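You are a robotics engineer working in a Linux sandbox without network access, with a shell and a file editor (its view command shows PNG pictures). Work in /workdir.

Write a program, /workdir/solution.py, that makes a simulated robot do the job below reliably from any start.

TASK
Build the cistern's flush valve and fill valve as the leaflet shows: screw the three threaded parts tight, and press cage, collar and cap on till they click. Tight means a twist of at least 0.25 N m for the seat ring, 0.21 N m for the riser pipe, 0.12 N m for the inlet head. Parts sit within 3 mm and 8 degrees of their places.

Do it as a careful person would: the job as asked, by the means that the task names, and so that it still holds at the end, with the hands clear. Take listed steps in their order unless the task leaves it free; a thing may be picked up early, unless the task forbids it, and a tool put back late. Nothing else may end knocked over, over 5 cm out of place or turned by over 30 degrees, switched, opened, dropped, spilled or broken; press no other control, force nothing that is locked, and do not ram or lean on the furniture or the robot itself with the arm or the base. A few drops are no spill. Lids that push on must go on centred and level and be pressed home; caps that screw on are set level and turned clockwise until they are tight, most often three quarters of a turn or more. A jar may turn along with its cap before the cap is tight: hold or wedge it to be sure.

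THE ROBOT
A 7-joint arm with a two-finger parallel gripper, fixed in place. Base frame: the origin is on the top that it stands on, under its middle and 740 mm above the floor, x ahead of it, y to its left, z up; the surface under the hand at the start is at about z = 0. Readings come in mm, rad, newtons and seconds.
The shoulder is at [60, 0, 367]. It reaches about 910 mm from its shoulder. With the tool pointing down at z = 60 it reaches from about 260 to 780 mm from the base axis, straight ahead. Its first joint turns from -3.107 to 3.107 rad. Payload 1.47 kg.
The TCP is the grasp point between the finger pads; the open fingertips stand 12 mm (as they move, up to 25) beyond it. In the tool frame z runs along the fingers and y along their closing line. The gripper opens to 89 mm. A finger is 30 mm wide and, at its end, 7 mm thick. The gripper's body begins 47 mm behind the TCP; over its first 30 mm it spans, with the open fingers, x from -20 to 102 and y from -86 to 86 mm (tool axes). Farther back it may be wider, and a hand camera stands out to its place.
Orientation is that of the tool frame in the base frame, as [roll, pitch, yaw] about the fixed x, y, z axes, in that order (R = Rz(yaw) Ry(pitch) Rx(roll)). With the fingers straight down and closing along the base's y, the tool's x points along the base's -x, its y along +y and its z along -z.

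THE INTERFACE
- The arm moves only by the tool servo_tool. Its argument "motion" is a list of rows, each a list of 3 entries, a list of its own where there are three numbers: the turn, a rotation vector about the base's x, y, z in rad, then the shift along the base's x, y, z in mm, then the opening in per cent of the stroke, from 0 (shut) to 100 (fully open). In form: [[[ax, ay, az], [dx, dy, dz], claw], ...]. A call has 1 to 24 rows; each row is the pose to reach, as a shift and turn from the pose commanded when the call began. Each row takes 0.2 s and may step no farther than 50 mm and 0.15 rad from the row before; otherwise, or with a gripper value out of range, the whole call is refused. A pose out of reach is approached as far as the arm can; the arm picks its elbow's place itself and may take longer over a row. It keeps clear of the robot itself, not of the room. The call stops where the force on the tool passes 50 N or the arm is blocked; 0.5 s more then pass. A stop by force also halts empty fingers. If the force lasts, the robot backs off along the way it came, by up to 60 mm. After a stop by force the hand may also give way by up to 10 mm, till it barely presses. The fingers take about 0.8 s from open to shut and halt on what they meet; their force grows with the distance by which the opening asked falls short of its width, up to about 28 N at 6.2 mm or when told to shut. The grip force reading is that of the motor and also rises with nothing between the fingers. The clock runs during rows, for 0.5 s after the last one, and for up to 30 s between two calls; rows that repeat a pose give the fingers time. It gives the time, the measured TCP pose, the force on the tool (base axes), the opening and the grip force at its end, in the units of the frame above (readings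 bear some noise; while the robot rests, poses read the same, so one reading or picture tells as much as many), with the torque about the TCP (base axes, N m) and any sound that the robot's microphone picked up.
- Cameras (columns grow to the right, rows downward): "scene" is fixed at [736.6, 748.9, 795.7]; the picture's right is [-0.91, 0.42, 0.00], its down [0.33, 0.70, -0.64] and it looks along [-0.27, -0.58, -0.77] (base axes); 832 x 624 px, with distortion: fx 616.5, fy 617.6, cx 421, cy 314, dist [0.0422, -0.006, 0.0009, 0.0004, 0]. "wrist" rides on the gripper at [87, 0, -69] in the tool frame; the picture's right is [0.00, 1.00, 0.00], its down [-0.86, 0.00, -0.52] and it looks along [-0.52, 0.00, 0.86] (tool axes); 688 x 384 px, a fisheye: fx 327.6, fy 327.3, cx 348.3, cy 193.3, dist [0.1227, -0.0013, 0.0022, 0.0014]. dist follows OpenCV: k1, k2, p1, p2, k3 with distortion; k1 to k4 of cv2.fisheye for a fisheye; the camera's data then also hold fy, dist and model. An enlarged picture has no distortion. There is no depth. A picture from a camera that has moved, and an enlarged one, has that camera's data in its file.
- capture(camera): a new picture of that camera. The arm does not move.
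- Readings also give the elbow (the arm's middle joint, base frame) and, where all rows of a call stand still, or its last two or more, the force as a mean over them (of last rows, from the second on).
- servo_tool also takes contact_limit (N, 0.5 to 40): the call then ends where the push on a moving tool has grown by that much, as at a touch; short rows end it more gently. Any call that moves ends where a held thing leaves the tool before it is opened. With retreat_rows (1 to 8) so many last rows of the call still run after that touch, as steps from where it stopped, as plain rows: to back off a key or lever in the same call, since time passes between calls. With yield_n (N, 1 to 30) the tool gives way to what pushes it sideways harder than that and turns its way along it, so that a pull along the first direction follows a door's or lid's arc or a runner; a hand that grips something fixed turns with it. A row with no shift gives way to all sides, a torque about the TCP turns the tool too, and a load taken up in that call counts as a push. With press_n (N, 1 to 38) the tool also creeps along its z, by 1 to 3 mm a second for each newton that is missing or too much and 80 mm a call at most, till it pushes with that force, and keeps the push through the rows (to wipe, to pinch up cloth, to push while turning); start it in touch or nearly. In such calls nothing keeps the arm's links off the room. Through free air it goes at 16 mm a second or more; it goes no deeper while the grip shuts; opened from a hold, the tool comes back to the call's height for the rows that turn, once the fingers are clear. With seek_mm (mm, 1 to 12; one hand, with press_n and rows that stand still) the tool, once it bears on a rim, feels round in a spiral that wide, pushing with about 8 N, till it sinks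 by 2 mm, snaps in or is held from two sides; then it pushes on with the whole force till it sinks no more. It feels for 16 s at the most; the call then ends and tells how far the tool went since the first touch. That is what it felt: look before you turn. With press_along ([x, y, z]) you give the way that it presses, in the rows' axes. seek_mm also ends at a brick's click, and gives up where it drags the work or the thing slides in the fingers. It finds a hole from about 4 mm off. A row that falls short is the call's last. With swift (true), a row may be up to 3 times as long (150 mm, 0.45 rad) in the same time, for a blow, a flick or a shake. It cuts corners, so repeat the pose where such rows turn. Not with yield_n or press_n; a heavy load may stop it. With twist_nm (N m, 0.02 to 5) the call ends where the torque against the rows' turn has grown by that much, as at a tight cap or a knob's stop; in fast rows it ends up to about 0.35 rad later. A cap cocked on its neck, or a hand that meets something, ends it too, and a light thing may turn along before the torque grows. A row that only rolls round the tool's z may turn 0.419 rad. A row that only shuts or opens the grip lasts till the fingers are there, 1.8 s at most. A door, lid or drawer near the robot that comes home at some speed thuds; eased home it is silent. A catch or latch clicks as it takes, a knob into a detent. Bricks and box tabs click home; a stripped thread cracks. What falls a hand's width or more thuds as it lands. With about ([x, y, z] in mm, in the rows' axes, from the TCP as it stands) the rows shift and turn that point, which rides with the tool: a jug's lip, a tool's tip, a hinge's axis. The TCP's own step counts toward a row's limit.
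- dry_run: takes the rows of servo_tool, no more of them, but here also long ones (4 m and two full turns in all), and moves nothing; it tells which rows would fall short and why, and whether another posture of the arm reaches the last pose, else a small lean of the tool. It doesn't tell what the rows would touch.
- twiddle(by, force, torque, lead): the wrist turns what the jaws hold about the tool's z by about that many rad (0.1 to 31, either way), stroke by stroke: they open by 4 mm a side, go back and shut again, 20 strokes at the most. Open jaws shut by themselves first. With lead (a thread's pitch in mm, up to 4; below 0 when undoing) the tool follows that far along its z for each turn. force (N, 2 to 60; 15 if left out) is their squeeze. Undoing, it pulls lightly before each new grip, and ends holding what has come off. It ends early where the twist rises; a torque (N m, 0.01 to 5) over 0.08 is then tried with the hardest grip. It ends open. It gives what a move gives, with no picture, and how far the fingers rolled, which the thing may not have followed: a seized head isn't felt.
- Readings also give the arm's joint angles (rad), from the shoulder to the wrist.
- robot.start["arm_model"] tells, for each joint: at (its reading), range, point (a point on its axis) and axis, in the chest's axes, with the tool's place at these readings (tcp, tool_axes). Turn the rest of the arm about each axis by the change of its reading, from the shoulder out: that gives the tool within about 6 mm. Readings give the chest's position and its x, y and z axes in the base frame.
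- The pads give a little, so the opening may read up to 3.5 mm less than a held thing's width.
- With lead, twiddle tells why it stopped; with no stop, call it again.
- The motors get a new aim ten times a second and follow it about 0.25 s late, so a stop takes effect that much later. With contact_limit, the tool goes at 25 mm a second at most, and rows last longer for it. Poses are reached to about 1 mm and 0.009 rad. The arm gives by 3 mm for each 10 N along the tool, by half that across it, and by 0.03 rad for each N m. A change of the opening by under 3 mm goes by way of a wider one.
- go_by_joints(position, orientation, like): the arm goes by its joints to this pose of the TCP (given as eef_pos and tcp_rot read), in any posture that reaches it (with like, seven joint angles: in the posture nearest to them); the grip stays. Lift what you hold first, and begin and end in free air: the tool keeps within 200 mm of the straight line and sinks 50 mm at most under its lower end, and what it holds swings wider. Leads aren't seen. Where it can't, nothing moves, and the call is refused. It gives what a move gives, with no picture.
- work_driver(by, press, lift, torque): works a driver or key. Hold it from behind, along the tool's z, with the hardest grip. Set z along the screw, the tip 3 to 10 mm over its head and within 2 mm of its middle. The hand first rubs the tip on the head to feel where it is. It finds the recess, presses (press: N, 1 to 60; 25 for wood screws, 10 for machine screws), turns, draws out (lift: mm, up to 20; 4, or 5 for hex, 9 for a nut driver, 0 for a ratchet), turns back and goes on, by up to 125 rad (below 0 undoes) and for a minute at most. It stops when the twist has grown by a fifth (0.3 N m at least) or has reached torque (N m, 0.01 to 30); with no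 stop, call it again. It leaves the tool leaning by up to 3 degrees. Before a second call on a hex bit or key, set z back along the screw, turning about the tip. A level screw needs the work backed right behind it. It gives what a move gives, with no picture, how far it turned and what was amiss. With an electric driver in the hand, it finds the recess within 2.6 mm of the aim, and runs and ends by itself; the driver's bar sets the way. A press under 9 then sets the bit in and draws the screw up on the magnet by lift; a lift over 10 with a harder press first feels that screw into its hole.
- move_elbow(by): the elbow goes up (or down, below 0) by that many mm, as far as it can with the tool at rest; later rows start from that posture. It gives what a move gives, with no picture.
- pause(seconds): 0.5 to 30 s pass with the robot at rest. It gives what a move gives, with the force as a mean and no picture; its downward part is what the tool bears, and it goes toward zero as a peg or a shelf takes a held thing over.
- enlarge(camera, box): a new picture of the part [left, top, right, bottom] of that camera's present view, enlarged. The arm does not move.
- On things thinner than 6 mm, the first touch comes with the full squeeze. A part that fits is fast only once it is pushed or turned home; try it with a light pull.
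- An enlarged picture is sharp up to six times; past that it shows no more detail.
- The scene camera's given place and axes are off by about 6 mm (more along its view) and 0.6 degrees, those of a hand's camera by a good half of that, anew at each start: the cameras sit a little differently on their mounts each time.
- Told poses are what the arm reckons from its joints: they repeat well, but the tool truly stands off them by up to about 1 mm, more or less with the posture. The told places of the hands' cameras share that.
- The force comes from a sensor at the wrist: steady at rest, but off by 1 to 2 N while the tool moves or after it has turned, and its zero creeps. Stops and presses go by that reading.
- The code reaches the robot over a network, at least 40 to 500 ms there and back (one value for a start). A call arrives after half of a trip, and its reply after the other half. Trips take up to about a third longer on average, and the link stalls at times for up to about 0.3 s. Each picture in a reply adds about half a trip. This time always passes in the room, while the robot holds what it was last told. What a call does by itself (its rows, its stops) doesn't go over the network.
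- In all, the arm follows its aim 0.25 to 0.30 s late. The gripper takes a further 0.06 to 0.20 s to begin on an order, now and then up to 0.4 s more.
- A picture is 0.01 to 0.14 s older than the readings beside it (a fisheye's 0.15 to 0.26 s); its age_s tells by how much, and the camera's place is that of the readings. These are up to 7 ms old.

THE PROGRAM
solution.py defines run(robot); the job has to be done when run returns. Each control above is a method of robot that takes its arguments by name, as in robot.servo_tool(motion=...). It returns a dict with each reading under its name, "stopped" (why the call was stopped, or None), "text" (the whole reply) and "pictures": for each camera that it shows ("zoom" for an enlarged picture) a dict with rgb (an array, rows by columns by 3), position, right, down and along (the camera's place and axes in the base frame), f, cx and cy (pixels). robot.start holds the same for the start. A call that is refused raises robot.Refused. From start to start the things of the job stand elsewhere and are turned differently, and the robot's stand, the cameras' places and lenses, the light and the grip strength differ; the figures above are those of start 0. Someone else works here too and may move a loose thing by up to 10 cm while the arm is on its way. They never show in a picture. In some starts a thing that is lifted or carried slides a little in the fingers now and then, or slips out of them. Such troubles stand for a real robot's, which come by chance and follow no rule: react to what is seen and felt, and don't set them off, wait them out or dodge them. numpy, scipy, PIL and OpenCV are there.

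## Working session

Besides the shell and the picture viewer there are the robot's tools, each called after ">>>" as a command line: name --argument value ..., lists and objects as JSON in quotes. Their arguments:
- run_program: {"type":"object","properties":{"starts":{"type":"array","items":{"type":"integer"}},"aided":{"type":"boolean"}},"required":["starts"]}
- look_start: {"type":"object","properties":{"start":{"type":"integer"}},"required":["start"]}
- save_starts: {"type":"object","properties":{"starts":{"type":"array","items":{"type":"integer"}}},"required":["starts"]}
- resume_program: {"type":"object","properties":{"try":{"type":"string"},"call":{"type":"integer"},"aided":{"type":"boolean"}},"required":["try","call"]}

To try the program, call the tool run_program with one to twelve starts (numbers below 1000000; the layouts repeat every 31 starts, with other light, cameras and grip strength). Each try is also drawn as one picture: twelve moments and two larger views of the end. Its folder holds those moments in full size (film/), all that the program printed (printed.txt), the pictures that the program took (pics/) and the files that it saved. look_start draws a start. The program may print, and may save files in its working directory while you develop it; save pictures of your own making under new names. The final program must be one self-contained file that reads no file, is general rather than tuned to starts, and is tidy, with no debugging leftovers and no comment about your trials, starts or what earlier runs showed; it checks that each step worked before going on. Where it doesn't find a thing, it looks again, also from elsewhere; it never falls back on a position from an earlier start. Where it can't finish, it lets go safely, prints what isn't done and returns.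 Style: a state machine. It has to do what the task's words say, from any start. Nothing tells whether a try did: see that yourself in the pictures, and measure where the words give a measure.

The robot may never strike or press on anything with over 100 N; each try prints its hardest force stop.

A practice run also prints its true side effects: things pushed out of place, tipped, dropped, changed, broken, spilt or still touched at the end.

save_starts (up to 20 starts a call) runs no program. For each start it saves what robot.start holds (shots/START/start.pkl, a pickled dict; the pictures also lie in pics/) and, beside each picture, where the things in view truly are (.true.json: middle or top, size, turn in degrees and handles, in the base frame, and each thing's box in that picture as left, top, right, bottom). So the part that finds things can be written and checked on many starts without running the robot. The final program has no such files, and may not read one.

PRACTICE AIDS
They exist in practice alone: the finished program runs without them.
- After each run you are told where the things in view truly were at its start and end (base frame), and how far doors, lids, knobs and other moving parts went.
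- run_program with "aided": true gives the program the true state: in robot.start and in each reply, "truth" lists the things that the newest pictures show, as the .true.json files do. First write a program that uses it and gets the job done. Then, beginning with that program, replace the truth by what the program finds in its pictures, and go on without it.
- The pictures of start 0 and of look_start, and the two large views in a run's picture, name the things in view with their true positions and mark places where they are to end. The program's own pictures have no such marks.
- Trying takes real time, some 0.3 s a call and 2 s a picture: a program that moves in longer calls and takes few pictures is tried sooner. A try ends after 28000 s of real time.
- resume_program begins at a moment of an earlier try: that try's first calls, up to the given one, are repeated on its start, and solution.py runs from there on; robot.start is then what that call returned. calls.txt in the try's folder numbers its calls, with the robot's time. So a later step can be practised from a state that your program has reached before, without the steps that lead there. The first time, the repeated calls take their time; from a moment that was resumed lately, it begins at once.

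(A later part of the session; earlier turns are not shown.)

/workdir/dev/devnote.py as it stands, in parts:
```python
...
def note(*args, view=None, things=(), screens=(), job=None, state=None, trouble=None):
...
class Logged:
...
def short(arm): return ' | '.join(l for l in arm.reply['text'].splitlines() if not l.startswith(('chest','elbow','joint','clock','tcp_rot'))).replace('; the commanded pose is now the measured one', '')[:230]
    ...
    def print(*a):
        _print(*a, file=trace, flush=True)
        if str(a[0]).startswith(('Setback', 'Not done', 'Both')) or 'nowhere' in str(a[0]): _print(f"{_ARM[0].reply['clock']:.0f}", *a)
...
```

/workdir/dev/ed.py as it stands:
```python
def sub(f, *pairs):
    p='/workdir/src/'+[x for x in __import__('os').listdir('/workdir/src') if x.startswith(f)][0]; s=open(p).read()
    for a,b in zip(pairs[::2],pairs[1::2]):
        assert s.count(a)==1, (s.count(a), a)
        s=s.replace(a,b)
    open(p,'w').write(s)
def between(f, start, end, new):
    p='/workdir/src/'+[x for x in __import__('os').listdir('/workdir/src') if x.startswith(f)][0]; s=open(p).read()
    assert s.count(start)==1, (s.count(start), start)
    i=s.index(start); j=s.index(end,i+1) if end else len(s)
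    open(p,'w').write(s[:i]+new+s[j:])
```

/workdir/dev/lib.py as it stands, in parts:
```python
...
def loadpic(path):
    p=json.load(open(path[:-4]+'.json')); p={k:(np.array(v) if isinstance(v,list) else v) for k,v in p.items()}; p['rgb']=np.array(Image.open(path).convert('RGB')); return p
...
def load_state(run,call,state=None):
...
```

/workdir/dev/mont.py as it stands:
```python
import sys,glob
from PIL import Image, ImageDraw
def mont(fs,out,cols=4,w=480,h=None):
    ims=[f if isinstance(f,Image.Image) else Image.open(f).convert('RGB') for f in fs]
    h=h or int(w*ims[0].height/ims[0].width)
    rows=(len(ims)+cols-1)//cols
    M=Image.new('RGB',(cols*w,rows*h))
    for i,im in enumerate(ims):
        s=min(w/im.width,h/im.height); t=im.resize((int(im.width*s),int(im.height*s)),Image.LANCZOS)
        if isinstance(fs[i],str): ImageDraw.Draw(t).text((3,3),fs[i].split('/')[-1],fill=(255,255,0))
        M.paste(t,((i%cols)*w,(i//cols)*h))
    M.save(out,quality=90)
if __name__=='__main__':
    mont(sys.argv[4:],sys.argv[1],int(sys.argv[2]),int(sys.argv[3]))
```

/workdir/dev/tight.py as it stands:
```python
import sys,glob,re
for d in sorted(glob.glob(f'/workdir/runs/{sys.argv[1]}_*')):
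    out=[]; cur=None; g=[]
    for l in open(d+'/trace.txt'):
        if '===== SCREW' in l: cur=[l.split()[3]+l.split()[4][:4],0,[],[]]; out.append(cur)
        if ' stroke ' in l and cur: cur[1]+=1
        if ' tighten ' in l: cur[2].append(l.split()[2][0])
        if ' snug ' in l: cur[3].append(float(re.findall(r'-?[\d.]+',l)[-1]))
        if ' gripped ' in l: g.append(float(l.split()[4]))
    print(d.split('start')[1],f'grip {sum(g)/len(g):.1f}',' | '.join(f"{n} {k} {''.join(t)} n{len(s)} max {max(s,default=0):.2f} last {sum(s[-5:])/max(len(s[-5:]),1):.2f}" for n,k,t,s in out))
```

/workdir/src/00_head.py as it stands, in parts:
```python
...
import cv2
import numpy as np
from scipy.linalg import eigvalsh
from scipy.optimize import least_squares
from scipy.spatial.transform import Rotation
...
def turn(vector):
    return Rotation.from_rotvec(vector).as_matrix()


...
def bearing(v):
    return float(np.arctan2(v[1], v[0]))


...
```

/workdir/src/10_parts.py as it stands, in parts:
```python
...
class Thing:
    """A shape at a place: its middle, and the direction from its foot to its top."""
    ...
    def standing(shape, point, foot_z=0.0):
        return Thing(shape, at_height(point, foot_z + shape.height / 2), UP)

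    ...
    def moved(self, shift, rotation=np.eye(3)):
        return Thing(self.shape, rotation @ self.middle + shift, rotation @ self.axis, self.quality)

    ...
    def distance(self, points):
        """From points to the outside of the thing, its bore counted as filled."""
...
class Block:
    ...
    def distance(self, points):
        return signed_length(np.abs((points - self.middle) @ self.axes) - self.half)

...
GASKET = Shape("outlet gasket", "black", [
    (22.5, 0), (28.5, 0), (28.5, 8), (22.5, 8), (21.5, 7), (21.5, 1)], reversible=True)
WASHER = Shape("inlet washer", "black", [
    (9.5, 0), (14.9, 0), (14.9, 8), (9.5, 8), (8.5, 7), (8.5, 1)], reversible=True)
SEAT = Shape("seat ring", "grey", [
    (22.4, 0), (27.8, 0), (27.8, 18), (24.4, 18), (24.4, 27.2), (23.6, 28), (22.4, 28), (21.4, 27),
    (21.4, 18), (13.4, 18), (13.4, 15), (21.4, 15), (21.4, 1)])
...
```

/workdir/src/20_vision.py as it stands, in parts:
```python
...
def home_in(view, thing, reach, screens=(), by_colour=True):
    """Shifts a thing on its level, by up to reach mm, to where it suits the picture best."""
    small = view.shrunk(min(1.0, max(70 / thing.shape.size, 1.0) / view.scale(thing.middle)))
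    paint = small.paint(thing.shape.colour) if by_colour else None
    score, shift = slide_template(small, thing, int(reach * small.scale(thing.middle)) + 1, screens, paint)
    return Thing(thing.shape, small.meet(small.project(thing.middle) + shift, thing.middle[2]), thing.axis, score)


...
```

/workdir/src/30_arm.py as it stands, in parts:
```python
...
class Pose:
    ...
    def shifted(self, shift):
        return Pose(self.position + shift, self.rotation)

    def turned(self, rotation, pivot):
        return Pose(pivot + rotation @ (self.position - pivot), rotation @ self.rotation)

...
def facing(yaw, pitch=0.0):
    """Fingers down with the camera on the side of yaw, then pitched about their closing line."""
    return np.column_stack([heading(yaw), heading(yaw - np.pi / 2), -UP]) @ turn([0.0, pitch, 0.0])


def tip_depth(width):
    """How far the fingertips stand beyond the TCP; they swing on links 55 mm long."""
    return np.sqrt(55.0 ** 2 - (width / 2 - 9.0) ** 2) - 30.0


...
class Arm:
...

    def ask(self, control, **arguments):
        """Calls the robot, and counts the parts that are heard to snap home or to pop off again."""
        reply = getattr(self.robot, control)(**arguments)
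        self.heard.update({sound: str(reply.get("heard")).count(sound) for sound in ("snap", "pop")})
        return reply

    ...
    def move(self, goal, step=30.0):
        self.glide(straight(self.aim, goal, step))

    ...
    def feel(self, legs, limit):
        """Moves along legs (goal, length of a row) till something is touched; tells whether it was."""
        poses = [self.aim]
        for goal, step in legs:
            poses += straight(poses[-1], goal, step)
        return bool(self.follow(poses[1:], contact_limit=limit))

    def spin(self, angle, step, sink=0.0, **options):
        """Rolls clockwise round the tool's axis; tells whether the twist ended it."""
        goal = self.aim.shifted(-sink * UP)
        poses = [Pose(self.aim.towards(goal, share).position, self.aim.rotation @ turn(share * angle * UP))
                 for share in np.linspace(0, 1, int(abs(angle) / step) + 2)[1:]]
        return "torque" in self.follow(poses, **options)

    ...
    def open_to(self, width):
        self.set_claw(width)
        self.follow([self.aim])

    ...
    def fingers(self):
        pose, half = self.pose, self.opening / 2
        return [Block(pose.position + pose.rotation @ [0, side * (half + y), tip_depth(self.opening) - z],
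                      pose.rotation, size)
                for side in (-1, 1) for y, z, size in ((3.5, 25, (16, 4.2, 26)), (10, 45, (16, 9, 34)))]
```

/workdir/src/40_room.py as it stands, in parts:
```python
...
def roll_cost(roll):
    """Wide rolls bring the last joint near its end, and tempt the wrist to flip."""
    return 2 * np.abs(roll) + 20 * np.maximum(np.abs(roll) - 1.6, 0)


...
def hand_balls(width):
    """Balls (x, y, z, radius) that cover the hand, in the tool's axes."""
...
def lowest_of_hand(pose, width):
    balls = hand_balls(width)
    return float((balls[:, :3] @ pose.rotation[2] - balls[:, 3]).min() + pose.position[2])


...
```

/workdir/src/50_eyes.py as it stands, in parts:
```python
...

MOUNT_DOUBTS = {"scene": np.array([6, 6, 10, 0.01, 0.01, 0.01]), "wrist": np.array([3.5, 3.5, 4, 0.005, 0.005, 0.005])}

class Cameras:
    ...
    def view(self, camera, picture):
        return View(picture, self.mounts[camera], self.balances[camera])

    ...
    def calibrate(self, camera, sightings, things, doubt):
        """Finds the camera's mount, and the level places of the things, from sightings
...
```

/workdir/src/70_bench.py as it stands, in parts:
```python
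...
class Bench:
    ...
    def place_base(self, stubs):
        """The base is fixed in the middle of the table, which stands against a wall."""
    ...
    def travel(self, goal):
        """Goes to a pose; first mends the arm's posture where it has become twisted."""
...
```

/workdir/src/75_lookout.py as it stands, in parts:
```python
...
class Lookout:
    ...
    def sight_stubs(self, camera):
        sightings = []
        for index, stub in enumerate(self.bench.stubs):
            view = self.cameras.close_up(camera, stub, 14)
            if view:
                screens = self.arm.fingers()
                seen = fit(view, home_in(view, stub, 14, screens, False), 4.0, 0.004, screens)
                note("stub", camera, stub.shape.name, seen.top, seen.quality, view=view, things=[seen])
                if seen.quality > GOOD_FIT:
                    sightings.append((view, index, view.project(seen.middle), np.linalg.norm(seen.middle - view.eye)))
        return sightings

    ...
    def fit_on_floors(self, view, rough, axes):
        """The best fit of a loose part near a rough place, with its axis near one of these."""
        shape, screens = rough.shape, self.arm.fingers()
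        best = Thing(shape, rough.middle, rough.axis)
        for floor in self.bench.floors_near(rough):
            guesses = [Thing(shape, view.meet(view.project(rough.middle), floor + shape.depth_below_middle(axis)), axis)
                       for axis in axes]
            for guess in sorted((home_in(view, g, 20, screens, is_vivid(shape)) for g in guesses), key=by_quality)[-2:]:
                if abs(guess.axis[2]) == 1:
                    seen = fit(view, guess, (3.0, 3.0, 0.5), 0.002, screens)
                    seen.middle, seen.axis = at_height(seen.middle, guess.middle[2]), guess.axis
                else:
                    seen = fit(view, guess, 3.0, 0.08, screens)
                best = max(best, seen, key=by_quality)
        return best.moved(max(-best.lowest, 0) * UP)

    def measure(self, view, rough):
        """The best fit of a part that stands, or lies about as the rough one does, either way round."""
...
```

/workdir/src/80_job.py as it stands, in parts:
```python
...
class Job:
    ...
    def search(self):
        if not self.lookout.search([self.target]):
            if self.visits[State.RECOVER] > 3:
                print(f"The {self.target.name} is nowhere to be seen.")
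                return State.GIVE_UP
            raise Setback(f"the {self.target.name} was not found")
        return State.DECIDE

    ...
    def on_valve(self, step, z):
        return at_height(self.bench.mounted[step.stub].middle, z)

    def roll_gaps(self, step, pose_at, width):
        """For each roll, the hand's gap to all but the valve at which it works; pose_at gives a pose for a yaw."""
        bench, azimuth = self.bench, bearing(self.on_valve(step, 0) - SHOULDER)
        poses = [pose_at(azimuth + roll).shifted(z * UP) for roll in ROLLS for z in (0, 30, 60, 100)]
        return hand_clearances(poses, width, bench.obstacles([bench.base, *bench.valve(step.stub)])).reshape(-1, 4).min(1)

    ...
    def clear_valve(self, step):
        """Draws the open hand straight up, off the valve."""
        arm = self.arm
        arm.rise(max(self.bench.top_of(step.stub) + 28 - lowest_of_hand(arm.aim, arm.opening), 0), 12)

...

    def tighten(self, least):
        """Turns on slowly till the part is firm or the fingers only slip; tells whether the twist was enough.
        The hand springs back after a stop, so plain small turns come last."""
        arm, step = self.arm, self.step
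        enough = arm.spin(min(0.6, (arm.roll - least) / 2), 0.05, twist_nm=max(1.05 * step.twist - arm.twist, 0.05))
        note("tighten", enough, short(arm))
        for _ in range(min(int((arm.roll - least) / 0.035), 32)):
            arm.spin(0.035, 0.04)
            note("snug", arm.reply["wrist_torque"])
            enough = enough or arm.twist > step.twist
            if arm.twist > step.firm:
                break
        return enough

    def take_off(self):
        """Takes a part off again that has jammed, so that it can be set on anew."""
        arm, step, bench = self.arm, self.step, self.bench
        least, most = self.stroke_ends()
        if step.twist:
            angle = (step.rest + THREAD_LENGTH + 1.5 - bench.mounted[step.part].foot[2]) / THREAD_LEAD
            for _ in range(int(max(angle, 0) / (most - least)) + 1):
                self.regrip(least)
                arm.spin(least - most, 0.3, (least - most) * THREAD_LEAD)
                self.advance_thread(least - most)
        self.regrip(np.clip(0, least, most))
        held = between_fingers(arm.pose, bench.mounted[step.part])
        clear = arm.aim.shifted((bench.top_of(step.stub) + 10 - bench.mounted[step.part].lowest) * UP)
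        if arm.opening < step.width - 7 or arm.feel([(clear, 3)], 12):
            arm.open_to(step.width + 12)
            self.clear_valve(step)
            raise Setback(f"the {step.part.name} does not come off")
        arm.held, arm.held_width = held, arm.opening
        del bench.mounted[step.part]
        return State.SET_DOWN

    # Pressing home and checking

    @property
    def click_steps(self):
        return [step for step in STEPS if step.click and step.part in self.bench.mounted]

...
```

View /tmp/m.png

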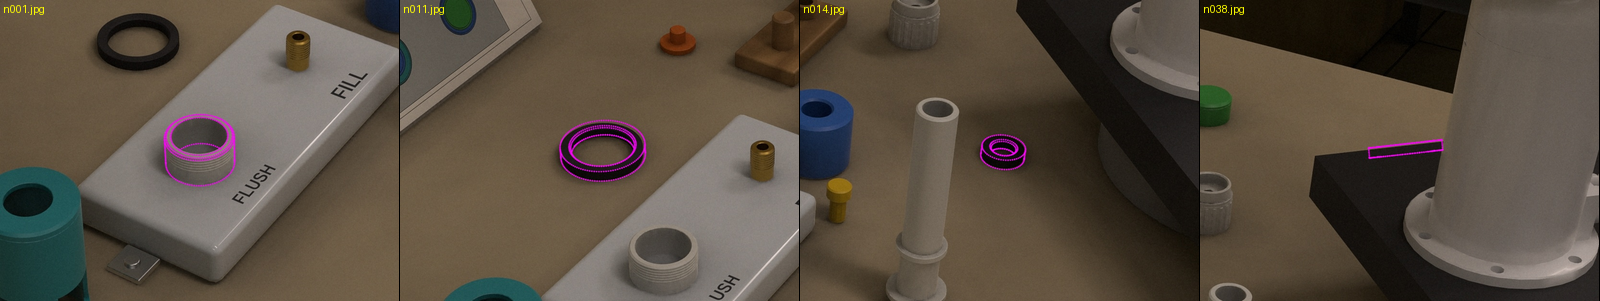

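```bash
cd /workdir/dev; python3 - <<'E'
from ed import *
sub('75','''                screens = self.arm.fingers()
                seen = fit(view, home_in(view, stub, 14, screens, False), 4.0, 0.004, screens)
''','''                screens, doubts = self.arm.fingers(), MOUNT_DOUBTS[camera][:3]
                seen = fit(view, home_in(view, stub, 14, screens, False), doubts, 0.004, screens, view.axes.T)
''')
sub('50','np.array([6, 6, 10, 0.01','np.array([8, 8, 20, 0.01')
E
cat > t16.py <<'E'
from lib import *
import re
for run in sys.argv[1:]:
    d=glob.glob(f'/workdir/runs/{run}')[0]
    T=open(d+'/trace.txt').read(); call=int(re.search(r'SURVEY .*? call (\d+)',T).group(1))
    J=load_state(run,call); C=J.lookout.cameras; old=C.mounts['scene'].copy(); C.mounts['scene']=np.zeros(6)
    calls=[l for l in open(d+'/log.txt') if l.split()[1] in('enlarge','capture')]
    files=sorted(glob.glob(f'{d}/pics/*.png'),key=lambda f:int(f.split('/')[-1].split('_')[0]))[2:]
    Z=[f for l,f in zip(calls,files) if 'enlarge' in l and 'scene' in l]
    it=iter(Z[:2]); C.close_up=lambda *a:C.view('scene',loadpic(next(it)))
    true=J.bench.stubs
    J.bench.place_base([Thing.standing(s.shape,np.array([float(x) for x in m.split()]),FLOOR_Z) for s,m in zip(true,re.findall(r'stub scene \w+ \[(.*?)\]',T))])
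    Q=[]
    import lib; lib.note=lambda *a,**k: Q.append(round(a[4],2)) if a[0]=='stub' else None
    S=J.lookout.sight_stubs('scene'); C.calibrate('scene',S,true,0.01)
    print(run,re.findall(r'stub scene .*\] ([\d.]+)',T)[:2],Q,old[:3].round(1),C.mounts['scene'][:3].round(1),(C.mounts['scene'][3:]*1000).round(1))
E
python3 t16.py $(cd ../runs; ls -d 043_* 036_start16*)
```

```text
036_start161 ['0.72', '0.69'] [0.74, 0.69] [ 2.1  2.  -4. ] [ 2.9  3.  -4.4] [ 5.8 -4.2  2. ]
036_start162 ['0.66', '0.71'] [0.65, 0.7] [ 0.1 -1.5 -0.3] [ 0.3 -2.3 -3.7] [-2.7 -1.1 -3.8]
036_start163 ['0.73', '0.66'] [0.73, 0.65] [ 1.4 -0.5 -2.2] [ 2.4 -1.  -5.7] [-0.7 -4.1 -1.5]
036_start168 ['0.68', '0.63'] [0.68, 0.65] [-0.1 -1.   1.2] [ 0.1 -1.6 -0.5] [-2.   0.2 -0.3]
043_start188 ['0.78', '0.69'] [0.79, 0.7] [ 2.2 -1.6  0.4] [ 3.4 -2.5 -1.4] [ 0.1 -6.  -4.1]
043_start192 ['0.74', '0.72'] [0.74, 0.72] [-0.8 -0.1 -2.4] [-1.4 -0.3 -4.2] [-0.7  4.6  1.3]
043_start193 ['0.70', '0.66'] [0.7, 0.68] [-0.9  2.1 -9.5] [ -0.9   2.8 -14. ] [ 5.9 -0.  -2.1]
043_start195 ['0.76', '0.73'] [0.76, 0.74] [ 3.3  1.6 -1.9] [ 4.8  2.2 -2.5] [ 4.2 -4.6  3.6]
043_start199 ['0.79', '0.71'] [0.8, 0.71] [-1.9  2.2  0.1] [-3.   3.4  2.1] [ 7.4  4.8 -3.8]
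043_start201 ['0.46', '0.47'] [0.62, 0.63] [0. 0. 0.] [  4.3  -6.  -10.3] [-11.   -5.2   2.5]
043_start204 ['0.69', '0.66'] [0.72, 0.68] [ 4.9  0.2 -2.1] [ 6.4 -0.6 -5.5] [ -3.8 -12.6  -2.4]
043_start208 ['0.72', '0.73'] [0.74, 0.72] [ 1.8  4.  -5. ] [ 2.7  5.5 -5. ] [ 7.8 -1.7  3.3]
043_start209 ['0.77', '0.72'] [0.78, 0.72] [-3.8 -0.2 -2.8] [-5.4 -0.5 -5.1] [ 2.2  5.9 -5.1]
043_start210 ['0.78', '0.74'] [0.78, 0.76] [-1.6 -1.9 -0. ] [-2.3 -2.9 -1.9] [-3.1  3.8 -4.4]
043_start214 ['0.76', '0.73'] [0.77, 0.74] [ 0.6 -0.2  0.1] [ 1.  -0.3 -1.5] [ 0.  -1.2 -0.2]
043_start215 ['0.72', '0.69'] [0.72, 0.69] [-0.7 -0.9  3. ] [-1.2 -1.3  3.7] [-0.7  2.  -3.7]
```

```bash
cd /workdir/dev; python3 - <<'E'
from ed import *
sub('75','''        return best.moved(max(-best.lowest, 0) * UP)
''','''        return best.moved(-best.lowest * UP) if best.lowest < 2 else best
''')
E
python3 - <<'E'
from lib import *
import re
run='043_start201'; d='/workdir/runs/'+run
J=load_state(run,28); C=J.lookout.cameras; C.mounts['scene']=np.array([4.3,-6,-10.3,-.011,-.0052,.0025])
calls=[l for l in open(d+'/log.txt') if l.split()[1] in('enlarge','capture')]
files=sorted(glob.glob(f'{d}/pics/*.png'),key=lambda f:int(f.split('/')[-1].split('_')[0]))[2:]
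Z=[f for l,f in zip(calls,files) if 'enlarge' in l and 'scene' in l]
for f,sh,p in ((Z[4],GASKET,[497,-76,4]),(Z[7],WASHER,[174,-47,4]),(Z[10],SEAT,[514,265,14])):
    t=J.lookout.measure(C.view('scene',loadpic(f)),Thing(sh,np.array(p,float),UP)); print(sh.name,t.middle,t.quality)
E
cd ..; python3 dev/tight.py 043 | cut -c1-220; cat src/10_parts.py src/60_steps.py
```

```text
outlet gasket [495.424 -75.96    4.   ] 0.7851002865329513
inlet washer [172.246 -45.018   4.   ] 0.7371794871794872
seat ring [513.444 265.932  14.   ] 0.5502392344497608
188 grip 27.6 seatring 6 FFT n76 max 0.77 last 0.63 | riserpipe 6 T n32 max 0.30 last 0.22 | inlethead 6 T n8 max 0.57 last 0.29
192 grip 20.9 seatring 6 T n32 max 0.61 last 0.36 | riserpipe 6 T n32 max 0.22 last 0.15 | inlethead 6 T n4 max 0.54 last 0.30
193 grip 27.7 seatring 6 T n4 max 0.76 last 0.48 | riserpipe 6 T n32 max 0.30 last 0.25
195 grip 27.8 seatring 6 T n6 max 0.80 last 0.57 | riserpipe 6 T n32 max 0.33 last 0.30 | inlethead 6 T n7 max 0.50 last 0.31
199 grip 27.7 seatring 6 T n6 max 0.89 last 0.54 | riserpipe 6 T n32 max 0.37 last 0.31 | inlethead 6 T n5 max 0.84 last 0.33
201 grip 27.8 seatring 6 T n5 max 0.74 last 0.44 | riserpipe 6 T n32 max 0.31 last 0.29 | inlethead 6 T n8 max 0.55 last 0.27
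204 grip 27.6 seatring 6 T n8 max 0.71 last 0.46 | riserpipe 6 T n32 max 0.33 last 0.27 | inlethead 6 T n5 max 0.74 last 0.32
208 grip 27.8 seatring 6 T n11 max 0.81 last 0.65 | riserpipe 6 T n32 max 0.36 last 0.32 | inlethead 6 T n11 max 0.50 last 0.30
209 grip 27.8 seatring 6 T n11 max 0.72 last 0.65 | riserpipe 6 T n32 max 0.36 last 0.31 | inlethead 6 T n6 max 0.49 last 0.26
210 grip 27.7 seatring 6 T n1 max 0.71 last 0.71 | riserpipe 6 T n32 max 0.31 last 0.25 | inlethead 6 T n6 max 0.59 last 0.29
214 grip 27.7 seatring 6 T n6 max 0.80 last 0.54 | riserpipe 6 T n32 max 0.36 last 0.25 | inlethead 6 T n5 max 0.56 last 0.27
215 grip 27.8 seatring 6 T n6 max 0.76 last 0.63 | riserpipe 6 T n32 max 0.31 last 0.25 | inlethead 6 T n4 max 0.60 last 0.31
# ---------------------------------------------------------------------------------------- shapes

class Shape:
    """A solid of revolution, given by the corners (radius, height) of its section."""

    def __init__(self, name, colour, section, reversible=False):
        self.name, self.colour, self.reversible = name, colour, reversible
        self.section = np.array(section, float)
        self.radius, self.height = self.section.max(0)
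        self.size = float(np.hypot(2 * self.radius, self.height))
        corners = np.where(self.section == 0, [-1, 0], self.section) * 10 + [0, 5]
        cells = np.zeros((int(self.height * 10) + 12, int(self.radius * 10) + 12), np.uint8)
        cv2.fillPoly(cells, [corners.round().astype(np.int32)], 1)
        self.cells = cv2.erode(cells, np.ones((5, 5), np.uint8)).astype(bool)

    def sides(self):
        return zip(self.section, np.roll(self.section, -1, 0))

    def holds(self, points):
        """Which points, in the shape's own axes, lie inside its material."""
        row = np.clip(points[..., 2] * 10 + 5.5, 0, self.cells.shape[0] - 1)
        column = np.minimum(np.hypot(points[..., 0], points[..., 1]) * 10 + 0.5, self.cells.shape[1] - 1)
        return self.cells[row.astype(int), column.astype(int)]

    @cached_property
    def safe_lean(self):
        """From this lean the shape surely tips back onto its foot."""
        rows, columns = np.nonzero(self.cells)
        foot_radius = self.section[self.section[:, 1] == 0, 0].max()
        return max(np.arctan2(foot_radius, np.average(rows - 5, weights=columns) / 10) - 0.35, 0.0)

    def depth_below_middle(self, axis):
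        radii, heights = self.section.T
        return float((radii * np.hypot(axis[0], axis[1]) + (self.height / 2 - heights) * axis[2]).max())

    def lying_slopes(self):
        """How steeply the axis rises when the shape lies on one of the long sides of its hull."""
        hull = cv2.convexHull(self.section.astype(np.float32))[:, 0].astype(float)
        steps = np.roll(hull, -1, 0) - hull
        return [np.arctan2(dr, dz) for dr, dz in steps if dz > 0.3 * self.height]


@dataclass(eq=False)
class Thing:
    """A shape at a place: its middle, and the direction from its foot to its top."""
    shape: Shape
    middle: np.ndarray
    axis: np.ndarray
    quality: float = 0.0

    @staticmethod
    def standing(shape, point, foot_z=0.0):
        return Thing(shape, at_height(point, foot_z + shape.height / 2), UP)

    def point(self, height):
        return self.middle + self.axis * (height - self.shape.height / 2)

    @property
    def foot(self):
        return self.point(0.0)

    @property
    def top(self):
        return self.point(self.shape.height)

    @property
    def lowest(self):
        return self.middle[2] - self.shape.depth_below_middle(self.axis)

    @property
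    def highest(self):
        return self.middle[2] + self.shape.depth_below_middle(-self.axis)

    @property
    def lean(self):
        return angle_between(self.axis, UP)

    def settled(self):
        """The thing after it has been let go on the table."""
        if self.lean < self.shape.safe_lean + UPRIGHT:
            return Thing.standing(self.shape, self.foot)
        slope = min(self.shape.lying_slopes(), key=lambda angle: abs(np.sin(angle) - self.axis[2]))
        axis = np.cos(slope) * heading(bearing(self.axis)) + np.sin(slope) * UP
        return Thing(self.shape, at_height(self.middle, self.shape.depth_below_middle(axis)), axis)

    def moved(self, shift, rotation=np.eye(3)):
        return Thing(self.shape, rotation @ self.middle + shift, rotation @ self.axis, self.quality)

    def pivoted(self, rotation, pivot):
        return self.moved(pivot - rotation @ pivot, rotation)

    def revolve(self, radii, heights, angles):
        local = np.stack(np.broadcast_arrays(radii * np.cos(angles), radii * np.sin(angles), heights), -1)
        return local.reshape(-1, 3) @ frame_about(self.axis).T + self.foot

    def hides(self, points, eye):
        frame = frame_about(self.axis)
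        start, way = (points - self.foot) @ frame, unit(eye - points) @ frame
        skip = np.maximum(((self.middle - points) @ frame * way).sum(1) - self.shape.size / 2, 0.0)
        steps = skip[:, None] + np.arange(0.4, self.shape.size, max(0.6, self.shape.size / 120))
        return self.shape.holds(start[:, None] + way[:, None] * steps[..., None]).any(1)

    def edges(self, eye, spacing):
        """Points and tangents of the rims and flanks that can be seen from the eye."""
        local = (eye - self.foot) @ frame_about(self.axis)
        away = np.hypot(local[0], local[1])
        points, tangents = [], []
        for (r, z), (next_r, next_z) in self.shape.sides():
            if r == 0:
                continue
            rim = self.revolve(r, z, np.linspace(0, 2 * np.pi, int(2 * np.pi * r / spacing) + 4, False))
            points.append(rim)
            tangents.append(np.cross(self.axis, rim - self.foot) / r)
            if next_r == r and next_z - z > 2.5 and away > r:
                grazing = bearing(local) + np.array([[-1], [1]]) * np.arccos(r / away)
                flank = self.revolve(r, np.arange(z + 0.5, next_z, 0.7 * spacing), grazing)
                points.append(flank)
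                tangents.append(np.tile(self.axis, (len(flank), 1)))
        points, tangents = np.concatenate(points), np.concatenate(tangents)
        seen = ~self.hides(points, eye)
        return points[seen], tangents[seen]

    def distance(self, points):
        """From points to the outside of the thing, its bore counted as filled."""
        along = (points - self.foot) @ self.axis
        across = np.sqrt(np.maximum(((points - self.foot) ** 2).sum(-1) - along ** 2, 0.0))
        nearest = np.inf
        for (r, z), (next_r, next_z) in self.shape.sides():
            if next_z - z > 2.5:
                low = 0.0 if z < 2.5 else z
                high = self.shape.height if next_z > self.shape.height - 2.5 else next_z
                gaps = np.stack([across - max(r, next_r), np.maximum(low - along, along - high)], -1)
                nearest = np.minimum(nearest, signed_length(gaps))
        return nearest


@dataclass(eq=False)
class Block:
    """A box: its middle, its axes as columns and half of its size."""
    middle: np.ndarray
    axes: np.ndarray
    half: tuple

    @property
    def highest(self):
        return self.middle[2] + np.abs(self.axes[2]) @ self.half

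    def distance(self, points):
        return signed_length(np.abs((points - self.middle) @ self.axes) - self.half)

    def hides(self, points, eye):
        start, way = (points - self.middle) @ self.axes, (eye - points) @ self.axes + 1e-9
        one, other = (-np.array(self.half) - start) / way, (self.half - start) / way
        enter, leave = np.minimum(one, other).max(1), np.maximum(one, other).min(1)
        return (enter < leave) & (leave > 0) & (enter < 1)


def signed_length(gaps):
    return np.linalg.norm(np.maximum(gaps, 0.0), axis=-1) + np.minimum(gaps.max(-1), 0.0)


GASKET = Shape("outlet gasket", "black", [
    (22.5, 0), (28.5, 0), (28.5, 8), (22.5, 8), (21.5, 7), (21.5, 1)], reversible=True)
WASHER = Shape("inlet washer", "black", [
    (9.5, 0), (14.9, 0), (14.9, 8), (9.5, 8), (8.5, 7), (8.5, 1)], reversible=True)
SEAT = Shape("seat ring", "grey", [
    (22.4, 0), (27.8, 0), (27.8, 18), (24.4, 18), (24.4, 27.2), (23.6, 28), (22.4, 28), (21.4, 27),
    (21.4, 18), (13.4, 18), (13.4, 15), (21.4, 15), (21.4, 1)])
RISER = Shape("riser pipe", "grey", [
    (9.3, 0), (15.2, 0), (15.2, 20.5), (10, 20.5), (10, 55), (15, 55), (15, 58), (10, 58), (10, 133),
    (9, 134), (7.2, 134), (6.2, 133), (6.2, 19), (8.3, 19), (8.3, 1)])
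SEAL = Shape("flush seal", "red", [
    (13.5, 0), (20.5, 0), (20.5, 7), (13.5, 7), (12.5, 6), (12.5, 1)], reversible=True)
FILL_FLOAT = Shape("fill float", "blue", [
    (12.2, 0), (24, 0), (26, 2), (26, 42), (24, 44), (12.2, 44), (10.7, 42.5), (10.7, 1.5)], reversible=True)
TUBE = Shape("overflow tube", "white", [
    (9, 0), (10.8, 0), (12, 1.2), (12, 10), (19, 10), (19, 14), (12.5, 14), (12.5, 46), (16, 46),
    (16, 49), (12.5, 49), (12.5, 149), (11.5, 150), (9, 150)])
FILTER = Shape("inlet filter", "yellow", [
    (0, 0), (4.4, 0), (5.65, 1.25), (5.65, 20), (8.5, 20), (8.5, 28), (7.5, 29), (0, 29)])
FLUSH_FLOAT = Shape("flush float", "green", [
    (14.3, 0), (19.5, 0), (20.5, 1), (20.5, 25), (19.5, 26), (14.3, 26), (13.1, 24.8), (13.1, 1.2)],
    reversible=True)
HEAD = Shape("inlet head", "white", [
    (11.7, 0), (19, 0), (19, 28), (17, 28), (17, 36.2), (16.2, 37), (15.1, 37), (14.3, 36.2), (14.3, 28),
    (3.9, 28), (3.9, 25.5), (10.5, 25.5), (10.5, 1.2)])
CAGE = Shape("guide cage", "teal", [
    (25.8, 0), (28, 0), (28, 91.5), (26.5, 93), (13.4, 93), (13.4, 90), (24.8, 88), (24.8, 1)])
DIAPHRAGM = Shape("diaphragm", "orange", [
    (0, 0), (12.9, 0), (13.7, 0.8), (13.7, 4.5), (6, 4.5), (6, 15), (5, 16), (0, 16)])
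COLLAR = Shape("overflow collar", "blue", [
    (13.9, 0), (15.9, 0), (15.9, 15.8), (20, 15.8), (20, 28), (17, 28), (17, 16), (9.5, 16), (9.5, 10.5),
    (12.9, 10.5), (12.9, 1)])
CAP = Shape("head cap", "green", [
    (18.4, 0), (20.5, 0), (20.5, 19), (18.5, 21), (0, 21), (0, 17), (17.4, 17), (17.4, 1)])
OUTLET = Shape("outlet", "white", [(16.95, 0.7), (20.7, 0.7), (20.7, 20.6), (19.7, 21.5), (16.95, 21.5)])
INLET = Shape("inlet", "yellow", [(4.2, 0.7), (7.9, 0.7), (7.9, 22), (6.75, 23.4), (4.2, 23.4)])
PARTS = [GASKET, WASHER, SEAT, RISER, SEAL, FILL_FLOAT, TUBE, FILTER, FLUSH_FLOAT, HEAD, CAGE, DIAPHRAGM, COLLAR, CAP]
FLOOR_Z = 30.0
PEG_BLOCK_Z = 14.0


# ---------------------------------------------------------------------------------------- the leaflet

@dataclass(frozen=True)
class Step:
    part: Shape
    stub: Shape           # the stub of the valve to which the part belongs
    guide: Shape          # the part is lined up with the top of this one,
    sink: float           # has surely gone on or in when its foot is this far below that top,
    rest: float           # and ends with its foot at this height
    grasp: float          # the fingertips go down to this height on the part,
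    width: float          # where it has this diameter
    straddle: float       # the opening with which the fingertips can press on its top
    twist: float = 0.0    # for a threaded part, the twist that counts as tight,
    firm: float = 0.0     # and the twist beyond which it is not turned
    click: float = 0.0    # for a part that clicks home, about the force that it takes


STEPS = [
    Step(GASKET, OUTLET, OUTLET, 10, 30, 1.3, 57, 45),
    Step(WASHER, INLET, INLET, 10, 30, 1.3, 30, 20),
    Step(SEAT, OUTLET, OUTLET, 5.5, 38, 3, 55.6, 38, twist=0.25, firm=0.7),
    Step(RISER, INLET, INLET, 7, 38, 98, 20, 6, twist=0.21, firm=0.5),
    Step(SEAL, OUTLET, SEAT, 1.3, 56, 2.6, 40, 8),
    Step(FILL_FLOAT, INLET, RISER, 30, 94, 18, 51, 28),
    Step(TUBE, OUTLET, SEAL, 7, 53, 114, 25, 10),
    Step(FILTER, INLET, RISER, 10, 152, 19.5, 17, 2),
    Step(FLUSH_FLOAT, OUTLET, TUBE, 30, 103, 13, 40, 29),
    Step(HEAD, INLET, RISER, 6, 158, 6, 38, 20, twist=0.12, firm=0.45),
    Step(CAGE, OUTLET, TUBE, 141, 56, 78, 56, 44, click=4),
    Step(DIAPHRAGM, INLET, HEAD, 3.5, 186, 6.5, 12, 2),
    Step(COLLAR, OUTLET, TUBE, 6, 193, 13, 40, 26, click=4),
    Step(CAP, INLET, HEAD, 5, 186, 4, 41, 14, click=18),
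]
STEP_OF = {step.part: step for step in STEPS}
STUB_OFFSETS = {OUTLET: -55.0, INLET: 60.0}
THREAD_LENGTH = 6.0
THREAD_LEAD = 2.0 / (2 * np.pi)
RUNNING_TWIST = 0.13
ELBOW_ROOM = 135.0
```

```bash
cd /workdir; for r in 020 021 022 023 024 025 026 033 036; do python3 dev/tight.py $r 2>/dev/null; done | awk '{print $1,$3}' | sort -u | sort -k2 -n | head -14 | tr '\n' ';'; echo; awk '/SCREW riser/{f=1} /CHECK riser/{f=0} f' runs/043_start192/trace.txt | cut -c1-210 | awk '/snug/{printf "%s ", $NF; next} {print}'; grep -l twiddle runs/*/calls.txt | head
```

```text
79 20.7;56 20.8;107 21.8;162 21.8;170 22.7;6 22.8;82 23.8;84 24.6;109 24.8;96 24.8;112 24.9;179 25.8;94 25.9;10 26.5;
 441.5 ===== SCREW riser pipe riser pipe call 307 real 841 cpu 68
 441.5 sector [60 60 60 60 60 60 60 60 60 60 60 60 60 60 60 60 60 60 60] [2 3 4 5 6 7 8 9 10 11 12 13 14 15 16] 
 446.6 first stroke eef_pos: [280.1, -160.2, 165.7] | ft_force: [-2.7, -0.3, -0.3] | wrist_torque: [0.3, 0.29, 0.02] | opening: 19.6 | grasp_force: 20.4 
 446.6 sector [60 60 60 60 60 60 60 60 60 60 60 60 60 60 60 60 60 60 60] [2 3 4 5 6 7 8 9 10 11 12 13 14 15 16] 
 456.3 stroke 3.67 eef_pos: [280.6, -159.7, 164.4] | ft_force: [-0.2, 2.9, -1.0] | wrist_torque: [0.27, 0.12, 0.0] | opening: 19.6 | grasp_force: 20.8 
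 465.3 stroke 3.67 eef_pos: [280.8, -159.7, 163.3] | ft_force: [-0.1, 3.2, -1.0] | wrist_torque: [0.23, 0.11, 0.02] | opening: 20.0 | grasp_force: 21.0 
 474.8 stroke 3.67 eef_pos: [280.6, -159.7, 162.3] | ft_force: [0.6, 3.2, -0.2] | wrist_torque: [0.18, 0.24, 0.02] | opening: 20.0 | grasp_force: 20.8 
 483.6 stroke 3.67 eef_pos: [280.9, -159.6, 161.1] | ft_force: [0.4, 2.2, -0.9] | wrist_torque: [0.3, 0.09, 0.02] | opening: 19.6 | grasp_force: 20.9 
 490.7 stroke 1.27 eef_pos: [281.1, -159.8, 161.1] | ft_force: [0.0, 1.8, 0.8] | wrist_torque: [-0.08, -0.03, -0.08] | opening: 19.6 | grasp_force: 20.7 | stopped in row 6: the torque grew by the amount asked 
 497.0 tighten True eef_pos: [280.6, -159.8, 160.9] | ft_force: [0.5, 0.3, 0.4] | wrist_torque: [0.03, 0.02, -0.11] | opening: 19.6 | grasp_force: 20.7 | stopped in row 4: the torque grew by the amount asked 
0.17) 0.19) 0.16) 0.22) 0.15) 0.13) 0.12) 0.14) 0.12) 0.13) 0.14) 0.16) 0.19) 0.22) 0.21) 0.18) 0.19) 0.15) 0.17) 0.18) 0.15) 0.19) 0.18) 0.19) 0.21) 0.20) 0.16) 0.18) 0.15) 0.15) 0.14) 0.14) 16:- threads: pitch 2, exactly 3 turns (6 mm) from first touch; torque rises over last ~15deg; grip slips at ~0.55 (seat) / 0.32 (riser) at 23N, no stripping. own strokes w/ twist_nm=0.15 work (10 s p
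runs/010_start30/calls.txt
runs/013_start30/calls.txt
runs/014_start30/calls.txt
runs/015_start30/calls.txt
runs/016_start30/calls.txt
runs/017_start30/calls.txt
runs/018_start30/calls.txt
runs/019_start30/calls.txt
```

```bash
cd /workdir; cp -r src dev/src_old5; cd dev; python3 - <<'E'
from ed import *
sub('60','''RUNNING_TWIST = 0.13
''','''RUNNING_TWIST = 0.13
FLANGE_Z = 94.5
FLANGE_WIDTH = 30.0
''')
between('30','''    @property
    def twist(self):''','    def ask(self','''    def twist_about(self, point):
        """The torque against a clockwise turn round an upright axis."""
        lever = (self.pose.position - point) / 1000
        return self.reply["wrist_torque"][2] + np.cross(lever, self.reply["ft_force"])[2]

''')
between('80','    def tighten(self, least):','    def take_off(self):','''    def tighten(self, least):
        """Turns on slowly, and tells whether the twist that was then felt is enough."""
        arm, step = self.arm, self.step
        missing = 1.05 * step.twist - arm.twist_about(arm.aim.position)
        arm.spin(min(0.6, (arm.roll - least) / 2), 0.05, twist_nm=max(missing, 0.05))
        note("tighten", short(arm))
        twist = self.snug(min(arm.roll - least, 1.1), arm.aim.position)
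        if step.part is RISER and RUNNING_TWIST < twist < 1.35 * step.twist:
            twist = max(twist, self.snug_by_flange())
        return twist > step.twist

    def snug(self, angle, pivot):
        """Turns in small steps till the part is firm, or the fingers have slipped by the angle; returns the most twist."""
        arm, most = self.arm, 0.0
        for _ in range(int(angle / 0.035)):
            arm.move(arm.aim.turned(turn(-0.035 * UP), pivot))
            most = max(most, arm.twist_about(pivot))
            note("snug", arm.reply["ft_force"], arm.twist_about(pivot))
            if most > self.step.firm:
                break
        return most

    def snug_by_flange(self):
        """A weak grip slips early on the riser's thin pipe, so the hand leans past it and turns it by its flange."""
        arm, step = self.arm, self.step
        flange = self.on_valve(step, FLANGE_Z)

        def round_flange(yaw):
            rotation = facing(yaw, -0.55)
            return Pose(flange - rotation @ [8, 0, tip_depth(FLANGE_WIDTH) - 7], rotation)

        gaps = sliding_window_view(self.roll_gaps(step, round_flange, FLANGE_WIDTH + 12), 4).min(1)
        best = np.argmax(np.minimum(gaps, 25) - roll_cost(ROLLS[3:] - 0.4))
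        note("flange", gaps.round(), ROLLS[3 + best])
        if gaps[best] < 8:
            return 0.0
        pose = round_flange(bearing(flange - SHOULDER) + ROLLS[3 + best])
        arm.open_to(FLANGE_WIDTH + 12)
        self.clear_valve(step)
        self.bench.travel(pose.shifted(105 * UP))
        twist = 0.0
        if not arm.feel([(pose, 4)], 4):
            arm.open_to(0)
            note("on flange", short(arm))
            twist = self.snug(0.8, flange)
            arm.open_to(FLANGE_WIDTH + 12)
        self.clear_valve(step)
        return twist

''')
sub('00','''import numpy as np
''','''import numpy as np
from numpy.lib.stride_tricks import sliding_window_view
''')
E
cd ..; cat dev/hstop.py dev/tight.py; python3 - <<'E'
exec(open('/workdir/dev/lib.py').read())
r=Thing.standing(RISER,np.array([400.,0,0]),38); rot=facing(0,-0.55)
p=Pose(np.array([400,0,FLANGE_Z])-rot@[8,0,tip_depth(30)-7],rot)
b=hand_balls(42); g=r.distance(b[:,:3]@rot.T+p.position)-b[:,3]
for i in np.argsort(g)[:40:3]: print(b[i],g[i].round(1))
print('palm edge',r.distance(p.position+rot@[20,0,-47]), lowest_of_hand(p,42))
E
python3 dev/mkresume.py 043_start192 307 SCREW; ./build.sh dev/devnote.py dev/resume.py dev/hstop.py; python3 dev/smoke.py
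```

```text
def hook(job):
    del job.steps[1:]
import sys,glob,re
for d in sorted(glob.glob(f'/workdir/runs/{sys.argv[1]}_*')):
    out=[]; cur=None; g=[]
    for l in open(d+'/trace.txt'):
        if '===== SCREW' in l: cur=[l.split()[3]+l.split()[4][:4],0,[],[]]; out.append(cur)
        if ' stroke ' in l and cur: cur[1]+=1
        if ' tighten ' in l: cur[2].append(l.split()[2][0])
        if ' snug ' in l: cur[3].append(float(re.findall(r'-?[\d.]+',l)[-1]))
        if ' gripped ' in l: g.append(float(l.split()[4]))
    print(d.split('start')[1],f'grip {sum(g)/len(g):.1f}',' | '.join(f"{n} {k} {''.join(t)} n{len(s)} max {max(s,default=0):.2f} last {sum(s[-5:])/max(len(s[-5:]),1):.2f}" for n,k,t,s in out))
[  6.    -24.5    20.175   3.5  ] 6.2
[ 11.5   -24.5    20.175   3.5  ] 6.4
[11.5   24.5   13.675  3.5  ] 6.5
[  0.    -24.5    20.175   3.5  ] 7.3
[  0.    -24.5    13.675   3.5  ] 8.2
[  9.    -28.      5.675   7.   ] 9.1
[ -6.    -24.5    20.175   3.5  ] 9.9
[-9.    28.    -4.325  7.   ] 11.2
[-6.    24.5   13.675  3.5  ] 11.2
[  0.    -28.     -4.325   7.   ] 11.4
[ -9.    -28.      5.675   7.   ] 12.2
[-11.5   -24.5    20.175   3.5  ] 13.2
[  0.     34.    -20.325  13.   ] 13.4
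[ 14.6   -27.5    23.175   0.5  ] 13.8
palm edge 34.033390876514254 85.85865145014594
043_start192 (307, 'SCREW')
unused globals: ['RESUME', 'os', 'run']
unused methods: []
smoke OK, reached servo_tool
```

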